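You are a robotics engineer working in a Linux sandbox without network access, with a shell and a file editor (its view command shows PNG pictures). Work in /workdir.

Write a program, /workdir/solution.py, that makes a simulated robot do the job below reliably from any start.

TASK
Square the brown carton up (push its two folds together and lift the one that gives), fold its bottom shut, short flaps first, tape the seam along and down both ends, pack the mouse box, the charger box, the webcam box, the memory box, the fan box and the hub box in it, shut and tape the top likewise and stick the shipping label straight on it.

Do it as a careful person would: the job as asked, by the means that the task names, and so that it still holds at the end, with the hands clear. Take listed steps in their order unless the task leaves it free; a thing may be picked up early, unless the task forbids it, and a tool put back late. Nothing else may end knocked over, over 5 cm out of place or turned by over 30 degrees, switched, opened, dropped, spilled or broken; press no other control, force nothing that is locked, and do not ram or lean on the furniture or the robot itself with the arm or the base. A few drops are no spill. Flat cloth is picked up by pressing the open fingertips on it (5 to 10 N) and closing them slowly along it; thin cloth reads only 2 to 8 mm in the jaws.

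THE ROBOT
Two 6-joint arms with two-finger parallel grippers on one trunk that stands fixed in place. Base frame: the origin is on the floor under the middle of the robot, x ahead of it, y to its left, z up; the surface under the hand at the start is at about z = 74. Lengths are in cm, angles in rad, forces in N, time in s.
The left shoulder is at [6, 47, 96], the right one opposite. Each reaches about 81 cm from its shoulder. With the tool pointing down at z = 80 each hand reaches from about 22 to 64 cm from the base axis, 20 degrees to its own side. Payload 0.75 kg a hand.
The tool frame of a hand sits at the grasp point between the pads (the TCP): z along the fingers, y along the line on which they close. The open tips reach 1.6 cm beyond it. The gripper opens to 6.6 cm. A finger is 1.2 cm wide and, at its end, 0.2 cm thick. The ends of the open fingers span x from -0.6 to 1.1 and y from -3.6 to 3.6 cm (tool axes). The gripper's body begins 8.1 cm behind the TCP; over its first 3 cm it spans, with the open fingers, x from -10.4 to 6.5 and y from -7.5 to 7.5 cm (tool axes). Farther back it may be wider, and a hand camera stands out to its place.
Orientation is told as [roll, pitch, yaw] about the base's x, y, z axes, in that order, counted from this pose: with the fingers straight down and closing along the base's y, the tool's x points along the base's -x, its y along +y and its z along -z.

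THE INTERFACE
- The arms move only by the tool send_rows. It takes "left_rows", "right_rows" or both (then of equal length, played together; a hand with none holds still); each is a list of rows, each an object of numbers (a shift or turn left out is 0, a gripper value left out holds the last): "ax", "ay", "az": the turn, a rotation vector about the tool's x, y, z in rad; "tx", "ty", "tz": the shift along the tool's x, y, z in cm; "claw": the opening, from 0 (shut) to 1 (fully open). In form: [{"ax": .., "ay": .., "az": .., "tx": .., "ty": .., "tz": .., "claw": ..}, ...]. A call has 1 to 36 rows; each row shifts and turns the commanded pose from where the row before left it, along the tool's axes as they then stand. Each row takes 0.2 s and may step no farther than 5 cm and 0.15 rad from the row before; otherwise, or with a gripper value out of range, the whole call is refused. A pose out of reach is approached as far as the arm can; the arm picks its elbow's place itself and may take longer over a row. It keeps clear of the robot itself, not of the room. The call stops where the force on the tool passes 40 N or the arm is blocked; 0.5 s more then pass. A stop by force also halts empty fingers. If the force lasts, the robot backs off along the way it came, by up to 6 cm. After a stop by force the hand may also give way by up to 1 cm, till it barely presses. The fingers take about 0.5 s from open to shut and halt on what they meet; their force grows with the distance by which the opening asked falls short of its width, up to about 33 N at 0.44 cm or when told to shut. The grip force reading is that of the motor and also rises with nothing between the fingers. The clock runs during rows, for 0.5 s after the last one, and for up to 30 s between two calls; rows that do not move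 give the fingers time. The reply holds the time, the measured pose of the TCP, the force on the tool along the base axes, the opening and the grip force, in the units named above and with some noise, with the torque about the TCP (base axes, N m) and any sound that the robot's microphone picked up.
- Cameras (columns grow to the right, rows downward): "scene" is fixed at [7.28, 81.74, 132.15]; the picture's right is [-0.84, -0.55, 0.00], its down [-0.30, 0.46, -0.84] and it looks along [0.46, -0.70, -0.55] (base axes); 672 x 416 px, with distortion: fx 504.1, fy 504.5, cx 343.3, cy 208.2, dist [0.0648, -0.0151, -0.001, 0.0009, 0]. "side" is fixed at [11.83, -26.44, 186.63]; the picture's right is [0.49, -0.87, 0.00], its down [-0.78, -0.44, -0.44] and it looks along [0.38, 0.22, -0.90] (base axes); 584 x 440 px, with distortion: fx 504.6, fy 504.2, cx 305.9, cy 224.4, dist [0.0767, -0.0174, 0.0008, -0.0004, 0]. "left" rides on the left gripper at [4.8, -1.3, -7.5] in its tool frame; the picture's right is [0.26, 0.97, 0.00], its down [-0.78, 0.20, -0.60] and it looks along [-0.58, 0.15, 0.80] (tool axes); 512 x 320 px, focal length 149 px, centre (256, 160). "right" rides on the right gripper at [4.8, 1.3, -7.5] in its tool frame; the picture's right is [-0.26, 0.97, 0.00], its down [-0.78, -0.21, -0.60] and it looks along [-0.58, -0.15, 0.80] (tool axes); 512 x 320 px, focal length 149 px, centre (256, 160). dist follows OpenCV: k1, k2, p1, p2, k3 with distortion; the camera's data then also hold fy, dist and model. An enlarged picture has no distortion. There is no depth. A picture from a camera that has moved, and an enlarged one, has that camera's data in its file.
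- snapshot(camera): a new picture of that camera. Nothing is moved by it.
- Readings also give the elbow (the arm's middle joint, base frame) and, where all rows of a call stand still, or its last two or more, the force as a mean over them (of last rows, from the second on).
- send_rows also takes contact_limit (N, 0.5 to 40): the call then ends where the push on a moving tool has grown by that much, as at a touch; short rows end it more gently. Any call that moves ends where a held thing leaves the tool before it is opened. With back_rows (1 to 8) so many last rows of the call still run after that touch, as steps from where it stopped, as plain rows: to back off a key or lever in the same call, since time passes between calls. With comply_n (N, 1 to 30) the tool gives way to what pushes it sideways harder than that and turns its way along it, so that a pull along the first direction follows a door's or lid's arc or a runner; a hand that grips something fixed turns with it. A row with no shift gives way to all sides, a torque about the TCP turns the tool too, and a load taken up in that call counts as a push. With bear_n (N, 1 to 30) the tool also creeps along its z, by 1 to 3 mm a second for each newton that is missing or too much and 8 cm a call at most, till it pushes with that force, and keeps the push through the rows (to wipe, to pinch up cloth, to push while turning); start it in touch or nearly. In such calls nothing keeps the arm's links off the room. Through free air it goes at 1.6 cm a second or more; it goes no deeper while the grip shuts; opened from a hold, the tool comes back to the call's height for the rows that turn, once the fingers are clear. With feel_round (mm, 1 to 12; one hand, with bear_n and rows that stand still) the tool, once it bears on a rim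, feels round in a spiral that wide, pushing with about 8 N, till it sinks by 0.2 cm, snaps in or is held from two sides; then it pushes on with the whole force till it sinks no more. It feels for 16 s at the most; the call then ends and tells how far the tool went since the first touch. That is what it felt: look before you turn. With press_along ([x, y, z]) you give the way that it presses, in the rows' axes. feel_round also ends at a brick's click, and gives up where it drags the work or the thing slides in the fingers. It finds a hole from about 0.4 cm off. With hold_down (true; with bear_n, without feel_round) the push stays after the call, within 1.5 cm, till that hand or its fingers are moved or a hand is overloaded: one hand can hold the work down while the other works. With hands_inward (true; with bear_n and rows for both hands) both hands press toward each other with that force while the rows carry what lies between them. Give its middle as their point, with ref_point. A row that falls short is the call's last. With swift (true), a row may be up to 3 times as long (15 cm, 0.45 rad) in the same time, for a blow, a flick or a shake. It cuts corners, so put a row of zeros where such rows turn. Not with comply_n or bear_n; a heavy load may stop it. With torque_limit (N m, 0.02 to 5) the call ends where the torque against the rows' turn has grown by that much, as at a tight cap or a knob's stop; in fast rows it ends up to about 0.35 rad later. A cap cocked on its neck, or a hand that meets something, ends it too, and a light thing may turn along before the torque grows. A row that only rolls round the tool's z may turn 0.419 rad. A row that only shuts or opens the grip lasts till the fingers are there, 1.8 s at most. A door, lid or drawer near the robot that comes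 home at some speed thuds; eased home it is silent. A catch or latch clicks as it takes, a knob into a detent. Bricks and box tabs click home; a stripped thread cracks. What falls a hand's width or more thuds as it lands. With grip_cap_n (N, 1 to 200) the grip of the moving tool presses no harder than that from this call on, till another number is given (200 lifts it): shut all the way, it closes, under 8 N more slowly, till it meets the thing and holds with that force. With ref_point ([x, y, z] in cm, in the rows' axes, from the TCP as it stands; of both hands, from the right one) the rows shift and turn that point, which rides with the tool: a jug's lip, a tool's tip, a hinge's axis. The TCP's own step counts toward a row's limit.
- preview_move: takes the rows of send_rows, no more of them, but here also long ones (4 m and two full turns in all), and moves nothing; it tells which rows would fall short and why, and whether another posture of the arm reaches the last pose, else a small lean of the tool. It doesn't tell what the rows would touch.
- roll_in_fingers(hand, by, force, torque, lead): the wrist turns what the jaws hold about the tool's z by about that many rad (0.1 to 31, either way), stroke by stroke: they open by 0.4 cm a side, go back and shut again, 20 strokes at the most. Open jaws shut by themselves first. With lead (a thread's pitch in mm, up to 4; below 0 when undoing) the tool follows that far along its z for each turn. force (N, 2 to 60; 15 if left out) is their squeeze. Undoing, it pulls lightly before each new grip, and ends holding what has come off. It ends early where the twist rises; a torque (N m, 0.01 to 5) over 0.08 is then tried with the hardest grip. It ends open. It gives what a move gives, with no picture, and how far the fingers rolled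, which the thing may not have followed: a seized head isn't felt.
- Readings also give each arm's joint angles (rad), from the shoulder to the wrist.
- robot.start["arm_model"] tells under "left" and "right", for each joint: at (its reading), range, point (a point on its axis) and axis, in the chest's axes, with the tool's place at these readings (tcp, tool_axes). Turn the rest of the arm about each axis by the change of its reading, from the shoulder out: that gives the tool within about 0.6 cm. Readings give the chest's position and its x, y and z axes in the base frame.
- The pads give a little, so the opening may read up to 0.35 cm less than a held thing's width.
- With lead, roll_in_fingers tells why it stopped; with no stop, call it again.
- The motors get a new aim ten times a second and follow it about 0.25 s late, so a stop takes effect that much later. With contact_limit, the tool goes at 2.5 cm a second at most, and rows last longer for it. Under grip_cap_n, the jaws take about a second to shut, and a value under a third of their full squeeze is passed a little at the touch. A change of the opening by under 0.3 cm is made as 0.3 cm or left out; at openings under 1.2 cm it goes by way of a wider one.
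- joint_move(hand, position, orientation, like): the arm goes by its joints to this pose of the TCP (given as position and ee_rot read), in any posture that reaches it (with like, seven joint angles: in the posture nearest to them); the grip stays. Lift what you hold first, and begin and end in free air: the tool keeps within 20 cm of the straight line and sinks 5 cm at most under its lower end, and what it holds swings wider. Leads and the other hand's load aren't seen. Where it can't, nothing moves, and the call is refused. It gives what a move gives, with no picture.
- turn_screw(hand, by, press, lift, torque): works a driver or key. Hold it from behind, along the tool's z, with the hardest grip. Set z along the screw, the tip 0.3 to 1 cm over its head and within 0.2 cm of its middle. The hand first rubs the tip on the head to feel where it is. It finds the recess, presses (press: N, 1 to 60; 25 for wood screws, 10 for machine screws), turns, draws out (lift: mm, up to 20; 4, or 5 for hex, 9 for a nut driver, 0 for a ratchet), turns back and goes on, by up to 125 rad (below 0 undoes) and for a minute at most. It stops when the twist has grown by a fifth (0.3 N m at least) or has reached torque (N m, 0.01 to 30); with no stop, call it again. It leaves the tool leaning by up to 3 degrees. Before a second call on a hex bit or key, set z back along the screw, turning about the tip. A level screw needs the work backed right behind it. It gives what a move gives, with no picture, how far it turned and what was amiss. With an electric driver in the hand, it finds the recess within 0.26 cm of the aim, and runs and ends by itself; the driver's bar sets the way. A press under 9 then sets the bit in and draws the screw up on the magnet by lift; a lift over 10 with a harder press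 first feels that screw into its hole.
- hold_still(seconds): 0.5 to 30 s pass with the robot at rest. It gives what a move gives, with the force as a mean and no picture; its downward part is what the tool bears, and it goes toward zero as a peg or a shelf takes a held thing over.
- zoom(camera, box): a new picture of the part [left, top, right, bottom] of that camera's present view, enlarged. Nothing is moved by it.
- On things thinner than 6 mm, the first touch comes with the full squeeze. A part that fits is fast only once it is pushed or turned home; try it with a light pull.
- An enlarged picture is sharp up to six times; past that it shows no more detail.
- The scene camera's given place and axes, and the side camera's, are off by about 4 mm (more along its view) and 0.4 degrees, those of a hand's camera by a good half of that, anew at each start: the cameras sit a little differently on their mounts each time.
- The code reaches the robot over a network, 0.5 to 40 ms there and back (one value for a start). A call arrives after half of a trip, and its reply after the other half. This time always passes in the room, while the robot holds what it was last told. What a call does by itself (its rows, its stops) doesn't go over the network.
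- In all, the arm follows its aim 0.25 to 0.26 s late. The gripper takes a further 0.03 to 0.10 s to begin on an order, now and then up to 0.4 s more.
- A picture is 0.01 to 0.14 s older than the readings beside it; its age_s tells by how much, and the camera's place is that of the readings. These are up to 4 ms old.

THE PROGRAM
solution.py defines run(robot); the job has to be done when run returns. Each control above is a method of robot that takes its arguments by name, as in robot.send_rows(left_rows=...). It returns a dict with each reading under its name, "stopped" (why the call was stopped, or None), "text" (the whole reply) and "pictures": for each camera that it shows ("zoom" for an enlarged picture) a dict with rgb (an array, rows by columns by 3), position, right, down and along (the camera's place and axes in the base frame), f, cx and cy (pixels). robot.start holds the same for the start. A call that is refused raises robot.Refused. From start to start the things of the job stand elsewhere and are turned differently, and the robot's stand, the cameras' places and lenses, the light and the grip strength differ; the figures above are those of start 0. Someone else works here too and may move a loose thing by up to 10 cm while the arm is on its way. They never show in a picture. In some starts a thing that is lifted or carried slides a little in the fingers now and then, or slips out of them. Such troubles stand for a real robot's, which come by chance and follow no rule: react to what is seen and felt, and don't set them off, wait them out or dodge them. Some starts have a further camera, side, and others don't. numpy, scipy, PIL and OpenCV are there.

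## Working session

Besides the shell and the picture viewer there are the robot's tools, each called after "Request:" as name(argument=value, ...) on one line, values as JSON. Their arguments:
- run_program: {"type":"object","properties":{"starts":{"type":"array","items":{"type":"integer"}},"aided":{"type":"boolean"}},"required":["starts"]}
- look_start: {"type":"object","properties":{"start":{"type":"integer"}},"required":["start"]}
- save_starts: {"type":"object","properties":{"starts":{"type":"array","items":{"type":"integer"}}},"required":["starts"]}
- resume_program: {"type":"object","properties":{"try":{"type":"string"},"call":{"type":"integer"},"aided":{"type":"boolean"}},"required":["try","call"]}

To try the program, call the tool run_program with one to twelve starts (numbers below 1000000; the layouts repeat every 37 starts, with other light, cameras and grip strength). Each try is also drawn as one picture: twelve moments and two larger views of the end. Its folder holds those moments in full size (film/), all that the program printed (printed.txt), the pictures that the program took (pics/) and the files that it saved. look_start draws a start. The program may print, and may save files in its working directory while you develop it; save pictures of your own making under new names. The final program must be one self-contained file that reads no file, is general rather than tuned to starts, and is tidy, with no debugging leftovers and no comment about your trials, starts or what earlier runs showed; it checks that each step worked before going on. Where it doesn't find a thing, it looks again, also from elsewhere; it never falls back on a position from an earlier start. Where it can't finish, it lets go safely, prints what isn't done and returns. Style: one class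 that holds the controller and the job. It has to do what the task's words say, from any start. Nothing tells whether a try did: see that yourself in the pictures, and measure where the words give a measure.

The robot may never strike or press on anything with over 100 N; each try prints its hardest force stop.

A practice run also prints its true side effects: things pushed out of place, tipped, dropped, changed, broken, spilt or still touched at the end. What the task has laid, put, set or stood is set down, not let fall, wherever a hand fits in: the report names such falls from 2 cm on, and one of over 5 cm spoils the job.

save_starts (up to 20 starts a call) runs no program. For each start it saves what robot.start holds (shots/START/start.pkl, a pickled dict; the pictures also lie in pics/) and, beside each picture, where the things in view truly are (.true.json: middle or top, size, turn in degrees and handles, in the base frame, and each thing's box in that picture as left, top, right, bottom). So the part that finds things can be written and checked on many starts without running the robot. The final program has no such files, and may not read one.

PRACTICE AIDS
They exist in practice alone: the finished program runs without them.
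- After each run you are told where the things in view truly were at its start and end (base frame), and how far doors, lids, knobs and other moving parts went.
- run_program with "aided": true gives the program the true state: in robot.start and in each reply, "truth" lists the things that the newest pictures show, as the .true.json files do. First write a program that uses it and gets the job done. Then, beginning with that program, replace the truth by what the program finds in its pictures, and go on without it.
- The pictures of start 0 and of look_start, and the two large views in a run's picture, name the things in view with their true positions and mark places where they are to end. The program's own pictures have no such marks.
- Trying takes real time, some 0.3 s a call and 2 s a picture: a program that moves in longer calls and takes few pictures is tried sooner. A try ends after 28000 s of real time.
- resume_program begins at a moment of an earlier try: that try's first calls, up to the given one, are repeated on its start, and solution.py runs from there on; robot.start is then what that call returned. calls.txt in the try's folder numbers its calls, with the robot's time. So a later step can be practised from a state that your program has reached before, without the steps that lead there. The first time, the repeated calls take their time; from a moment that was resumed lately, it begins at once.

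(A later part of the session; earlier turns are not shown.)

View /workdir/v/m.png

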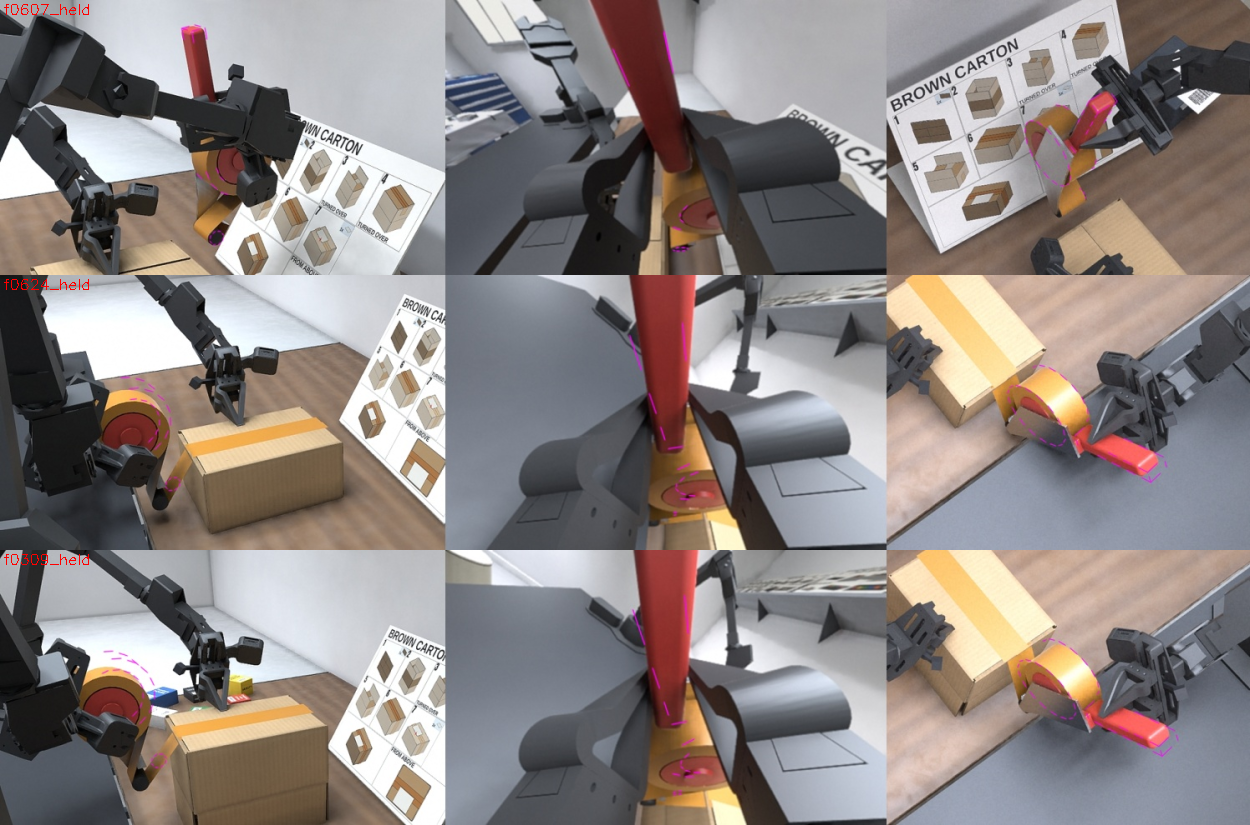

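```bash
cd /workdir && ls && wc -l p/*
```

```text
__pycache__
an1.py
an1b.py
an2.py
an3.py
an4.py
an5.py
build
cal.py
cal2.py
cal3.py
camerr.py
des2.py
design.py
dev.py
dry.py
dry2.py
dryall
gg.py
grasp.py
job.py
kin.py
lay.py
lays.py
lg
lib0.py
ln
log.txt
m.py
mkx.py
mont.py
off.py
ortho.py
p
pics
px
reach.py
runs
s_flap.py
s_tape.py
s_turn.py
shots
sl
sm
solution.py
st
start0
sub.py
t1.py
t2.py
t_cal.py
t_col.py
t_sur.py
t_tab.py
tail.py
tr.py
tr2.py
v
x
  241 p/a_geo.py
   75 p/b_things.py
  288 p/c_see.py
  140 p/d_poses.py
  262 p/e_arms.py
  128 p/f_look.py
  585 p/g_job.py
 1719 total
```

```bash
cd /workdir && cat p/g_job.py
```

```text
    # ------------------------------------------------------------ the boxes

    def lay_out_work(self):
        """Chooses the places where the carton is opened, stood up and taped, clear of the tape gun."""
        gun = solids_of(self.things['gun'])
        edge = corners(gun)[..., 1].max()
        self.stand_place, self.tape_place = vec(38.3, max(0, edge + 14.5), 0), vec(38, max(-6, edge + 10), 0)
        for y in max(9, edge + 31) + np.arange(10):
            self.flat_place = vec(44.3, y, TABLE), turn(UP * np.radians(-100))
            if gap_between(hand_points(compose(self.flat_place, at_fold(-1, 28.5, .1, .55)), FULL_OPENING), gun) > 1:
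                break

    def work_room(self):
        """The room that the carton and the left hand need."""
        y = self.flat_place[0][1]
        return np.array([block((0, -90, 70), (110, max(27, y + 16), 99)), block((0, 0, 77), (110, y + 19, 99)),
                         block((28, 0, 78), (44, 47, 99))])

    def room_for(self, hand, pose, opening, others):
        """How much room the hand has at a box, up to 1 cm; below zero if it cannot get there."""
        if self.posture(hand, [shifted(pose, 7 * UP), pose]) is None:
            return -1
        points = hand_points(pose, opening)
        return min(1, gap_between(points, others), points[-len(BODY_POINTS):, 2].min() - TABLE - .5)

    def best_grasp(self, hand, name):
        """The cost, the pose in the box's axes and the opening of the best way to take a box."""
        item, size, others, best = self.things[name], BOXES[name], self.solids(name), (9, None, None)
        for lean, flip in itertools.product(LEANS, range(4)):
            if awkwardness(lean) >= best[0]:
                break
            for shift in {0, -np.sign(lean[0]) * (size[flip % 2] / 2 - 1.6)}:
                way = gripping(size, flip, .5, shift, *lean)
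                room = self.room_for(hand, compose(item.pose, way[0]), way[1], others) if way else -1
                cost = awkwardness(lean) + .02 * abs(shift) + 2 * (1 - room)
                if room > .1 and cost < best[0]:
                    best = cost, *way
        return best

    def packing_grasp(self, name, things):
        """The box's pose, turned so that it can be taken for packing, and how it is taken; None if it cannot."""
        plan, size, names = PACKING[name], BOXES[name], list(PACKING)
        grasp, opening = gripping(size, 2, plan.lift, plan.shift)
        others = np.vstack([solids_of(things[other]) for other in names[names.index(name) + 1:] + ['carton']])
        poses = [compose(things[name].pose, (0 * UP, turn(UP * SQUARE * flip))) for flip in range(0, 4, 1 if size[0] == size[1] else 2)]
        rooms = [self.room_for(LEFT, compose(pose, grasp), opening, others) for pose in poses]
        return (poses[np.argmax(rooms)], grasp, opening) if max(rooms) > .4 else None

    def in_the_way(self, name):
        points = lattice(solids_of(self.things[name]), 2)
        return gap_between(points, self.work_room()) < 0 or not self.packing_grasp(name, self.things)

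    def free_places(self, name):
        """Poses on the table where the box is out of the way and can be taken for packing."""
        size, found = BOXES[name], []
        others = np.vstack([self.solids(name), grown(self.work_room(), -.7)])
        places = grid(vec(46, 45, TABLE + size[2] / 2), 13.5, 15, 1.5).reshape(-1, 3)
        for yaw in np.radians(np.arange(0, 180, 30)):
            points = lattice(solids_of(thing(name, 0 * UP, yaw)), 2.5)
            gaps = distances((places[:, None] + points).reshape(-1, 3), others).min(0).reshape(len(places), -1).min(1)
            found += [(abs(gap - 2.8) - .05 * place[1], place, yaw) for gap, place in zip(gaps, places) if gap > 1.5]
        settled = [other for other in BOXES if other != name and other in self.things and not self.in_the_way(other)]
        for _, place, yaw in sorted(found, key=lambda entry: entry[0]):
            things = {**self.things, name: thing(name, place, yaw)}
            if all(self.packing_grasp(other, things) for other in [name] + settled):
                yield from ((place, turn(UP * angle)) for angle in (yaw, yaw + np.pi))

    def handover_places(self, name):
        """Poses on top of the flat carton where the left hand can take over a box from the right one."""
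        carton = self.things['carton'].pose
        places = [compose(carton, (vec(u, v, 1.15 + BOXES[name][2] / 2), np.eye(3)))[0] for u in range(0, 17, 2) for v in (-4, 0, 4)]
        for place in sorted(places, key=lambda place: norm(place[:2] - (40, 4))):
            yield from ((place, turn(UP * yaw)) for yaw in np.radians(np.arange(0, 360, 30)))

    def take_box(self, hand, name, grasp, opening):
        frame = self.hover(name, {hand: [shifted(grasp, 7 * UP), grasp]}, opening)
        if self.room_for(hand, compose(frame, grasp), opening, self.solids(name)) < -.1:
            raise RuntimeError(f'there is no room for the fingers at the {name} box')
        self.move({hand: [shifted(grasp, 3 * UP)]}, 10, frame)
        self.settle(hand)
        self.move({hand: [grasp]}, 6, frame)
        if norm(self.lag(hand)) > .9:
            raise RuntimeError(f'the fingers do not get round the {name} box')
        self.grip(hand, 0)
        place, axes = compose(inverse(self.at(hand)), frame)
        across = np.abs(axes[1, :2]).argmax()
        if abs(self.width(hand) + .1 - BOXES[name][across]) > .45:
            raise RuntimeError(f'the {name} box is not in the fingers')
        aligned = turn(np.cross(axes[:, across], ACROSS * np.sign(axes[1, across]))) @ axes
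        self.things[name].pose = compose(self.at(hand), (place * (1, 0, 1), aligned))
        self.hold(hand, name, 1.)
        self.move({hand: [shifted(self.aim(hand), 7 * UP)]}, 12)

    def set_box_down(self, hand):
        """Sets the held box down out of the way, or within the reach of the left hand."""
        name = self.arm[hand].held
        opening, others = min(FULL_OPENING, self.width(hand) + 1.5), self.solids(name)
        for place in self.free_places(name) if hand == LEFT else self.handover_places(name):
            pose = self.holding(hand, place)
            if self.room_for(hand, pose, opening, others) > .3:
                break
        else:
            raise RuntimeError(f'there is no free place for the {name} box')
        self.approach(hand, [shifted(pose, 7 * UP), pose])
        self.move({hand: [shifted(pose, 2 * UP)]}, 10)
        self.settle(hand, within=.3)
        self.move({hand: [pose]}, 4)
        self.release(hand, opening)
        self.things[name].pose = place
        self.move({hand: [shifted(pose, 7 * UP)]}, 12)
        self.find(name, [hand])

    def move_box(self, names):
        """Moves the one of these boxes that is easiest to take."""
        for hand in HANDS:
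            name, (_, grasp, opening) = min(((name, self.best_grasp(hand, name)) for name in names), key=lambda entry: entry[1][0])
            if grasp:
                self.park(*(other for other in HANDS if other != hand))
                self.take_box(hand, name, grasp, opening)
                return self.set_box_down(hand)
        raise RuntimeError(f'neither hand can take the {names[0]} box')

    def make_room(self):
        for _ in range(2 * len(BOXES)):
            names = [name for name in BOXES if self.in_the_way(name)]
            if not names:
                return
            self.move_box(names)
        raise RuntimeError('the boxes are still in the way')

    def pack(self, name):
        plan = PACKING[name]
        self.park(RIGHT)
        self.find(name)
        if not self.packing_grasp(name, self.things):
            self.move_box([name])
        self.things[name].pose, grasp, opening = self.packing_grasp(name, self.things)
        self.take_box(LEFT, name, grasp, opening)
        carton, planned = self.things['carton'].pose, compose(packed(name), grasp)
        height = CARRYING_HEIGHT - carton[0][2]
        over = lifted(shifted(planned, plan.aside * ACROSS), height)
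        entry = vec(over[0][0] / 2, 19, height), over[1]
        self.approach(LEFT, [entry, over, planned], carton)
        carton = self.find('carton', [LEFT]).pose
        self.move({LEFT: [over]}, 15, carton)
        self.gauge(LEFT, vec(.7, .05, .7, .02, .15, .02))
        slid = self.arm[LEFT].grasp[0] - inverse(grasp)[0]
        if norm(slid) > 1.2 or norm(turn_of(self.arm[LEFT].grasp[1] @ grasp[1])) > .2:
            raise RuntimeError(f'the {name} box has slid in the fingers')
        goal = shifted(planned, -planned[1] @ slid)
        above = shifted(goal, (5.6 if plan.aside else 4) * UP)
        self.move({LEFT: [shifted(above, plan.aside * ACROSS)]}, 10, carton)
        self.settle(LEFT, within=.15)
        self.move({LEFT: [above, goal]}, 4, carton)
        if self.lag(LEFT)[2] > 1.2:
            raise RuntimeError(f'the {name} box does not go down into the carton')
        self.release(LEFT, self.width(LEFT) + .9)
        self.things[name].pose = compose(carton, (plan.place + (FLOOR + BOXES[name][2] / 2) * UP, turn(UP * heading(plan.way))))
        self.move({LEFT: [lifted(goal, height)]}, 10, carton)
        self.check_packed(name)
        self.move({LEFT: [entry]}, 15, carton)

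    def check_packed(self, name):
        item = self.things[name]
        match = self.spot(name, item, self.look(item.pose[0], 9, [LEFT]))
        if match:
            item.pose = match.pose

    # ------------------------------------------------------------ squaring the carton up

    def touch(self, hand, frames):
        """A pose of the fingertips on the flat carton that they can keep while it slides through these poses."""
        middle, along = (0, range(-8, 3, 2)) if hand == LEFT else (22, range(20, 25, 2))
        for u, v in sorted(itertools.product(along, range(-10, 11, 2)), key=lambda at: np.hypot(at[0] - middle, at[1])):
            for lean in 0, .1:
                pose = fingertips(vec(u, v, 1.1), mix(-UP, SIDE[hand] * AHEAD, lean), -ACROSS)
                run = [compose(frame, shifted(pose, rise * UP)) for frame in frames for rise in (5, 0)]
                if min(place[0] for place, _ in run) > min(31, frames[0][0][0]) and self.posture(hand, run) is not None:
                    return pose
        return None

    def drag_carton(self):
        """Slides the flat carton, under the fingertips, to where both hands have room at its folds."""
        for _ in range(5):
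            start, end = self.things['carton'].pose, self.flat_place
            askew = norm(turn_of(start[1] @ end[1].T)) > .08
            if norm(start[0] - end[0]) < 1.5 and not askew:
                return
            between = start[0] + (end[0] - start[0]) * ACROSS, start[1]
            ways = [(HANDS, [between, end]), (HANDS, [(start[0], end[1])]), ([LEFT], [between, (end[0] - 5 * AHEAD, start[1])])]
            for hands, frames in ways if askew else [([LEFT], [between, (end[0], start[1])])]:
                touches = {hand: self.touch(hand, [start] + frames) for hand in hands}
                if all(touches.values()):
                    break
            else:
                raise RuntimeError('the flat carton is out of reach')

            def at(rise, *frames):
                return {hand: [compose(frame, shifted(pose, rise * UP)) for frame in frames] for hand, pose in touches.items()}

            start = self.hover('carton', {hand: [shifted(pose, 5 * UP), pose] for hand, pose in touches.items()}, 3)
            self.move(at(1.5, start), 10)
            self.move(at(-.7, start), 3)
            self.move(at(-.7, *frames), 4)
            self.move(at(5, frames[-1]), 4)
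            self.things['carton'].pose = frames[-1]
            self.find('carton', hands)
        raise RuntimeError('the flat carton does not come along')

    def break_open(self):
        """Pushes the two folds together and lifts the right one."""
        self.drag_carton()
        frame = self.hover('carton', {LEFT: [at_fold(1, -12.5, 7, .35), at_fold(1, -11, .2, .35)],
                                      RIGHT: [at_fold(-1, 28.5, 7, .55), at_fold(-1, 28.5, .1, .55), under_wall(75)]}, FULL_OPENING)
        self.move({LEFT: [at_fold(1, -12.5, 1, .35)], RIGHT: [at_fold(-1, 28.5, 1, .55)]}, 8, frame)
        self.settle(*HANDS)
        self.move({LEFT: [at_fold(1, -12.3, .25, .35), at_fold(1, -11, .25, .35)],
                   RIGHT: [at_fold(-1, 28.3, .15, .55), at_fold(-1, 25.6, .15, .55)]}, 3, frame)
        self.move({RIGHT: [at_fold(-1, 25.3, 1.8, .55), at_fold(-1, 24.6, 3.6, .6), under_wall(18, 15.5, 2.1)]}, 2, frame)
        rise = (25, 15, 1.9), (35, 14.5, 1.3), (45, 14, .9), (55, 14, .6), (65, 14, .6), (78, 14, .6)
        self.move({LEFT: [at_fold(1, -11, 1 + angle / 78, max(.35, np.radians(angle - 38))) for angle, _, _ in rise],
                   RIGHT: [under_wall(*step) for step in rise]}, 4, frame)
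        self.wait(4)
        self.move({RIGHT: [under_wall(angle, 14) for angle in (60, 45, 30, 15)]}, 5, frame)
        self.move({LEFT: [at_fold(1, -14, 5, .6), at_fold(1, -16, 14, .5)]}, 10, frame)
        self.things['carton'].angles[0] = np.radians(58)
        if self.find('carton', HANDS, [0]).angles[0] > np.radians(78):
            raise RuntimeError('neither fold gives')

    def square_up(self):
        if self.things['carton'].angles[0] > np.radians(78):
            self.break_open()
        frame = self.hover('carton', {LEFT: [pinning(8, 3), pinning(0)]}, 0)
        self.move({LEFT: [pinning(4, 2), pinning(2)]}, 8, frame)
        self.settle(LEFT, within=.3)
        self.move({LEFT: [pinning(-.2)]}, 3, frame)
        push = 138.
        for _ in range(5):
            begin = 80 - np.degrees(self.things['carton'].angles[0])
            sweep = [under_wall(angle) for angle in np.linspace(begin, push, 16)]
            self.approach(RIGHT, sweep, frame)
            self.move({RIGHT: sweep}, 8, frame)
            self.wait(6)
            self.move({RIGHT: [under_wall(angle) for angle in np.linspace(push, 65, 10)]}, 8, frame)
            self.things['carton'].angles[0] = np.radians(2)
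            carton = self.find('carton', [RIGHT], [0])
            frame, lacking = carton.pose, np.degrees(carton.angles[0])
            if lacking < 2.5:
                break
            push += min(lacking, 6)
        else:
            raise RuntimeError('the carton does not stay square')
        self.move({LEFT: [pinning(2), pinning(6, 3), pinning(20, 3)], RIGHT: [under_wall(*step) for step in ((55,), (50, 17), (50, 22))]}, 8, frame)
        place, axes = compose(frame, lying_middle(carton.angles[0]))
        self.things['carton'] = thing('tube', place, 0, carton.angles, axes)

    # ------------------------------------------------------------ folding

    def pinch(self, hand):
        """Takes the tube by the flap of its left wall."""
        side = SIDE[hand]
        frame = self.hover('carton', {hand: [pinching(side, 5.5), pinching(side)]}, 5)
        self.move({hand: [pinching(side, 3)]}, 10, frame)
< truncated lines 264-298 >
...approach(hand, [shifted(start, 6 * UP + 1.5 * out), start] + sweep, frame, 0)
            self.move({hand: [start]}, 12, frame)
            self.settle(hand)
            self.move({hand: [at_short_corner(side, angle, 6.8, 6.55) for angle in (0, 25)]}, 3, frame)
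            self.move({hand: sweep}, 8, frame)
            self.wait(12)
            self.move({hand: [at_short_corner(side, *step) for step in ((120,), (90,), (40,), (15, 12))]}, 10, frame)
            self.things['carton'].angles[index] = np.radians(87)
            if self.find('carton', [hand], [0, index]).angles[index] > np.radians(82):
                return
        raise RuntimeError('a short flap does not stay down')

    def fold_bottom_short_flaps(self):
        self.pinch(RIGHT)
        self.fold_short_flap(LEFT)
        self.let_go_of_flap(RIGHT)
        self.park(RIGHT)
        self.pinch(LEFT)
        self.fold_short_flap(RIGHT)
        self.park(RIGHT)
        place = self.things['carton'].pose[0]
        poses = [(place + 1.5 * UP, turn(UP * np.radians(yaw))) for yaw in (-90, -60, -30, 0)]
        end = at_height(self.tape_place, TABLE + REST_HEIGHT['tube']), poses[-1][1]
        self.carry_tube(LEFT, poses + [shifted(end, 1.5 * UP), end])
        self.let_go_of_flap(LEFT)
        self.things['carton'].pose = end
        self.find('carton', [LEFT], [0])

    def close_long_flaps(self):
        """Folds the long flaps down from both sides; the left hand stays across the seam."""
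        carton = self.things['carton']
        if carton.angles[3] < -.5:
            runs = {hand: [shifted(at_long_edge(side, -90), 3 * side * ACROSS + rise * UP) for rise in (9, 0)]
                    + [at_long_edge(side, angle) for angle in (-90, -75, -60, -45, -30, -15, 0)] for hand, side in SIDE.items()}
        else:
            runs = {hand: [shifted(behind_long_flap(side, 0, 5), vec(0, out * side, rise)) for out, rise in ((4, 8), (1.5, 0))]
                    for hand, side in SIDE.items()}
        angles = 5, 15, 30, 45, 60, 75, 90
        runs[LEFT] += [behind_long_flap(1, angle, 5 + angle / 90, angle / 120) for angle in angles]
        runs[RIGHT] += [behind_long_flap(-1, angle, 5 - angle / 200, angle / 50) for angle in angles]
        frame = self.hover('carton', runs, 0)
        self.move({hand: run[1:2] for hand, run in runs.items()}, 10, frame)
        self.settle(*HANDS)
        self.move({hand: run[2:] for hand, run in runs.items()}, 5.5, frame)
        self.move({LEFT: [behind_long_flap(1, 90, radius, .3) for radius in (7.5, 9.2)]}, 3, frame)
        self.move({LEFT: [behind_long_flap(1, 90, 9.2, 2.3)], RIGHT: [behind_long_flap(-1, 90, 4.5, -1)]}, 3, frame)
        self.move({RIGHT: [behind_long_flap(-1, 90, -7.5, -8)]}, 15, frame)
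        self.things['carton'].angles[1:] = SQUARE
        if self.find('carton', [RIGHT], [0, 3, 4]).angles[3:].min() < np.radians(80):
            raise RuntimeError('the long flaps do not shut')

    def clamp_and_turn(self, start, end, height):
        """Takes the carton between the fingertips of both hands and tips it a quarter turn toward the robot."""
        def both(*steps):
            return {hand: [clamping(side, *step) for step in steps] for hand, side in SIDE.items()}

        self.move(both((start, SQUARE, 2.5), (start, SQUARE, 1)))
        self.settle(*HANDS)
        self.move(both((start, SQUARE, -.6)), 3)
        self.move(both((at_height(start, height), SQUARE, -.6), (at_height(end, height), 0, -.6)), 8)
        self.move(both((end, 0, -.6)), 5)
        self.move(both((end, 0, 2)), 4)

    def turn_over(self):
        grip, crate = vec(2, 0, .7), at_height(PACKING_PLACE, TABLE + REST_HEIGHT['crate'])
        frame = self.hover('carton', {hand: [clamping(side, grip + 10 * UP, SQUARE, 5), clamping(side, grip, SQUARE, 0), clamping(side, grip, 0, 0)]
                                      for hand, side in SIDE.items()}, 5.3)
        halfway = at_height(crate - 2.5 * AHEAD, 87.2)
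        self.clamp_and_turn(compose(frame, (grip, np.eye(3)))[0], halfway, 95)
        again = halfway + 3.9 * AHEAD
        self.move({hand: [clamping(side, again + rise * UP, roll, 2.5) for roll, rise in ((0, 3), (SQUARE, 3))] for hand, side in SIDE.items()})
        end = crate + vec(-2, 0, 3.3)
        self.clamp_and_turn(again, end, 92)
        self.move({hand: [clamping(side, end + 16 * UP, 0, 8)] for hand, side in SIDE.items()})
        self.things['carton'] = thing('crate', crate, 0, np.zeros(5))
        self.find('carton', HANDS)

    def bend_flaps(self, pose_at, angles, seconds, leave):
        """Bends two opposite flaps of the open carton with both hands, and holds them till they have set."""
        runs = {hand: [shifted(pose_at(side, angles[0]), 7 * UP)] + [pose_at(side, angle) for angle in angles] for hand, side in SIDE.items()}
        frame = self.hover('carton', runs, 0)
        self.move({hand: run[1:2] for hand, run in runs.items()}, 12, frame)
        self.settle(*HANDS)
        self.move({hand: run[2:] for hand, run in runs.items()}, 6, frame)
        self.wait(seconds)
        self.move({hand: [pose_at(side, angle) for angle in leave] + [shifted(pose_at(side, leave[-1] * .75), 8 * UP)]
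                   for hand, side in SIDE.items()}, 8, frame)

    def spread_long_flaps(self):
        self.bend_flaps(inside_long_flap, np.linspace(15, -150, 12), 4, (-110, -85, -60))
        self.things['carton'].angles[3:] = -SQUARE
        self.find('carton', HANDS, [3, 4])

    def fold_top_short_flaps(self):
        for name in BOXES:
            self.things.pop(name, None)
        self.bend_flaps(at_short_middle, np.linspace(-15, 149, 9), 15, (85, 60))
        self.things['carton'].angles[1:3] = np.radians(87)
        self.find('carton', HANDS, [1, 2])

    def shove_to_tape_place(self):
        self.park(RIGHT)
        frame = self.hover('carton', {LEFT: [shifted(shoving(12), 12 * UP), shoving(12), shoving(-10)]}, FULL_OPENING)
        end = vec(frame[0][0], self.tape_place[1], frame[0][2]), np.eye(3)
        self.move({LEFT: [shoving(12), shoving(1)]}, 10, frame)
        self.settle(LEFT)
        self.move({LEFT: [compose(frame, shoving(0)), compose(end, shoving(0))]}, 4)
        self.move({LEFT: [shoving(12), shifted(shoving(12), 12 * UP)]}, 10, end)
        self.things['carton'].pose = end
        self.find('carton', [LEFT])

    # ------------------------------------------------------------ tape and label

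    def rearing_way(self):
        """The way up from the gun's place that has most room and does not overtax the shoulder."""
        home, others = self.things['gun'].pose, np.vstack([PLATFORM, self.solids('gun')])
        points = np.vstack([lattice(shape('gun', ())[0], 3), hand_points(AT_HANDLE, 2)])
        hanging = compose((self.tape_place + vec(0, -20, 93), np.eye(3)), rolling(9, 0, 10))

        def way_along(pull):
            """It swings no more than the wrist needs."""
            way, swing = [home], 0
            for share, rise in (.2, 0), (.4, 0), (.6, 0), (.8, 0), (1, 0), (1, 4), (1, 9):
                for swing in np.arange(swing, 2, .1):
                    pose = compose(home, reared(share * pull + rise * UP, 1.1 * share + .015 * rise, swing))
                    if backward(RIGHT, compose(pose, AT_HANDLE), self.error[RIGHT], margin=.1) is not None:
                        break
                way.append(pose)
            return way + [hanging]

        def merit(way):
            tools = [compose(pose, AT_HANDLE) for pose in way]
            if self.posture(RIGHT, tools) is None:
                return -99
            levers = [norm((np.array([place - WRIST_TO_TOOL * axes[:, 2], place]) - SHOULDER[RIGHT])[:, :2]) for place, axes in tools]
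            room = min(gap_between(place + points @ axes.T, others) for place, axes in filled(way)[2:])
            return min(room, 2) - .3 * max(0, np.max(np.dot(levers, (1.53, .85))) - 125)

        return max((way_along(-length * mix(AHEAD, ACROSS, angle)) for length in (14, 18, 22, 26, 30) for angle in (0, .15, -.15, .3, .45)), key=merit)

    def take_gun(self):
        """Takes the gun by its handle and rears it up, so that it hangs from the fingers."""
        grasp = AT_HANDLE
        home = self.hover('gun', {RIGHT: [shifted(grasp, 10 * UP), grasp]}, 4.6)
        self.gun_way = self.rearing_way()
        self.move({RIGHT: [shifted(grasp, 4 * UP)]}, 12, home)
        self.settle(RIGHT)
        self.move({RIGHT: [grasp]}, 6, home)
        self.settle(RIGHT)
        self.grip(RIGHT, 0)
        if abs(self.width(RIGHT) - 1.9) > .4:
            raise RuntimeError('the tape gun is not in the fingers')
        self.hold(RIGHT, 'gun', 4.4)
        self.move_gun(self.gun_way[1:], 8)

    def move_gun(self, poses, speed, frame=(np.zeros(3), np.eye(3))):
        self.move({RIGHT: [self.holding(RIGHT, pose) for pose in poses]}, speed, frame)

    def gauge_gun(self):
        self.gauge(RIGHT, vec(.6, .15, .6, .04, .15, .1))

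    def put_gun_back(self):
        self.move_gun(self.gun_way[-1:], 10)
        self.gauge_gun()
        self.move_gun(self.gun_way[::-1], 8)
        self.release(RIGHT, 4.6)
        self.things['gun'].pose = self.gun_way[0]
        self.move({RIGHT: [shifted(self.aim(RIGHT), 12 * UP)]})
        self.find('gun', [RIGHT])

    def tape_seam(self):
        """Runs the tape up the far end, along the seam and down the near end."""
        def roll(speed, *steps):
            self.move_gun([rolling(*step) for step in steps], speed, frame)

        self.close_long_flaps()
        self.take_gun()
        frame = self.things['carton'].pose
        roll(10, (13.8, 3, 10))
        self.gauge_gun()
        frame = self.find('carton').pose
        roll(10, (13.8, 3, 10))
        self.settle(RIGHT)
        roll(6, (13.3, -5, 10))
        roll(2, (7.8, -5, -3), (7.8, -.3, -3))
        for end in (12.5, -.7, 10), (5, -.7, 10):
            roll(4, (12.5, -.3, 8), (12.5, 2.2, 10), (8.5, 2.2, 10))
            roll(2.5, (8.5, -.7, 10), end)
        self.move({LEFT: [leaning(1, vec(-2, across, LID + rise)) for across, rise in ((-1.3, 1.5), (5.5, 1.5), (5.5, -2))]}, 7, frame)
        roll(4, (-10.5, -.7, 10))
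        roll(2.5, (-11, .5, 10), (-12.5, 1, 10), (-14, 1, 15))
        roll(8, (-14, 0, 35), (-13, -.7, 68))
        roll(2.5, (-9.3, 0, 68), (-9.3, 2.5, 68), (-9.3, -1.5, 68), (-14, -3, 55))
        self.gauge_gun()
        roll(5, (-16, -4.5, 35), (-17, 9, 20))
        self.move({LEFT: [leaning(1, vec(-2, 16, LID + 8))]}, 15, frame)
        self.move_gun([shifted(rolling(0, 9, 10), -16 * ACROSS)], 12, frame)
        self.put_gun_back()

    def stick_label(self):
        """Peels the label off its feeder, lays it beside the tape from its far edge on, and wipes it down."""
        self.park(LEFT)
        nip, edge = -4.3 * AHEAD, vec(5.7, -4.05, LID)
        peel = [nip + vec(*step) for step in ((-4, 0, 7), (-3, 0, 0), (0, 0, 0), (0, 0, 1.1), (.7, 0, 3), (2.5, 0, 7), (4, 0, 13))]
        lay = [edge + radius * mix(-AHEAD, UP, np.radians(angle)) for angle, radius in ((55, 12), (47, 9.8), (35, 9.8), (22, 9.7), (11.5, 9.5))]

        def room(swing):
            run = ([compose(self.things['feeder'].pose, at_label(point, swing)) for point in peel]
                   + [compose(self.things['carton'].pose, at_label(point, swing)) for point in lay])
            if self.posture(RIGHT, run) is None:
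                return -9
            return min(2, gap_between(hand_points(run[1], 3), np.vstack([PLATFORM, self.solids('feeder')])))

        swing = max((.5, -.5, .25, -.25, .75, -.75, 0), key=room)
        peel, lay = ([at_label(point, swing) for point in points] for points in (peel, lay))
        feeder = self.hover('feeder', {RIGHT: peel}, 3)
        self.move({RIGHT: peel[1:2]}, 10, feeder)
        self.settle(RIGHT)
        self.move({RIGHT: peel[2:3]}, 5, feeder)
        self.settle(RIGHT, within=.15)
        self.grip(RIGHT, 0)
        self.move({RIGHT: peel[3:]}, 3, feeder)
        frame = self.find('carton').pose
        self.move({RIGHT: [shifted(lay[0], 4 * UP), lay[0]]}, 10, frame)
        self.settle(RIGHT, within=.15)
        self.move({RIGHT: lay[1:]}, 3, frame)
        self.grip(RIGHT, 1.3)
        self.move({RIGHT: [shifted(lay[-1], way) for way in (vec(-3, 0, .3), vec(-5, 0, 8))]}, 4, frame)
        wipe = [fingertips(edge + vec(along, 0, rise), mix(-UP, AHEAD, .5), -AHEAD)
                for along, rise in ((-.6, 5), (-.6, 1.2), (-.6, -.3), (-11.2, -.3), (-11.2, 6))]
        self.approach(RIGHT, wipe, frame, 4)
        self.move({RIGHT: wipe[1:2]}, 8, frame)
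        self.move({RIGHT: wipe[2:]}, 3, frame)

    # ------------------------------------------------------------ the whole job

    def steps(self):
        return [('find the things', self.survey),
                ('set the boxes aside', self.make_room),
                ('square the carton up', self.square_up),
                ('stand it up', self.stand_up),
                ('fold the short bottom flaps', self.fold_bottom_short_flaps),
                ('shut and tape the bottom', self.tape_seam),
                ('turn the carton over', self.turn_over),
                ('spread its long flaps', self.spread_long_flaps),
                *((f'pack the {name} box', functools.partial(self.pack, name)) for name in PACKING),
                ('fold the short top flaps', self.fold_top_short_flaps),
                ('push the carton to the tape gun', self.shove_to_tape_place),
                ('shut and tape the top', self.tape_seam),
                ('stick the label on', self.stick_label),
                ('take the hands away', functools.partial(self.park, *HANDS))]

    def back_off(self, hand):
        """Draws the hand back from what it may touch."""
        pose = self.aim(hand)
        for way in 3 * UP - 5 * pose[1][:, 2], -5 * pose[1][:, 2], 5 * UP:
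            if self.track(hand, straight(pose, shifted(pose, way), 4), self.arm[hand].wish):
                return self.move({hand: [shifted(pose, way)]}, 6)

    def recover(self):
        """Puts down what the hands hold, takes them away and looks at the things anew."""
        for hand in RIGHT, LEFT:
            name = self.arm[hand].held
            if name == 'gun':
                self.put_gun_back()
            elif name in BOXES:
                self.set_box_down(hand)
            else:
                self.release(hand, min(FULL_OPENING, self.width(hand) + 2))
                self.back_off(hand)
        self.park(*HANDS)
        for name in list(self.things):
            self.find(name, loose=range(5))

    def work(self):
        for _, step in self.steps():
            for tries_left in 2, 1, 0:
                try:
                    step()
                    break
                except (RuntimeError, self.robot.Refused):
                    if not tries_left:
                        raise
                    self.recover()


def run(robot):
    Packer(robot).work()
```

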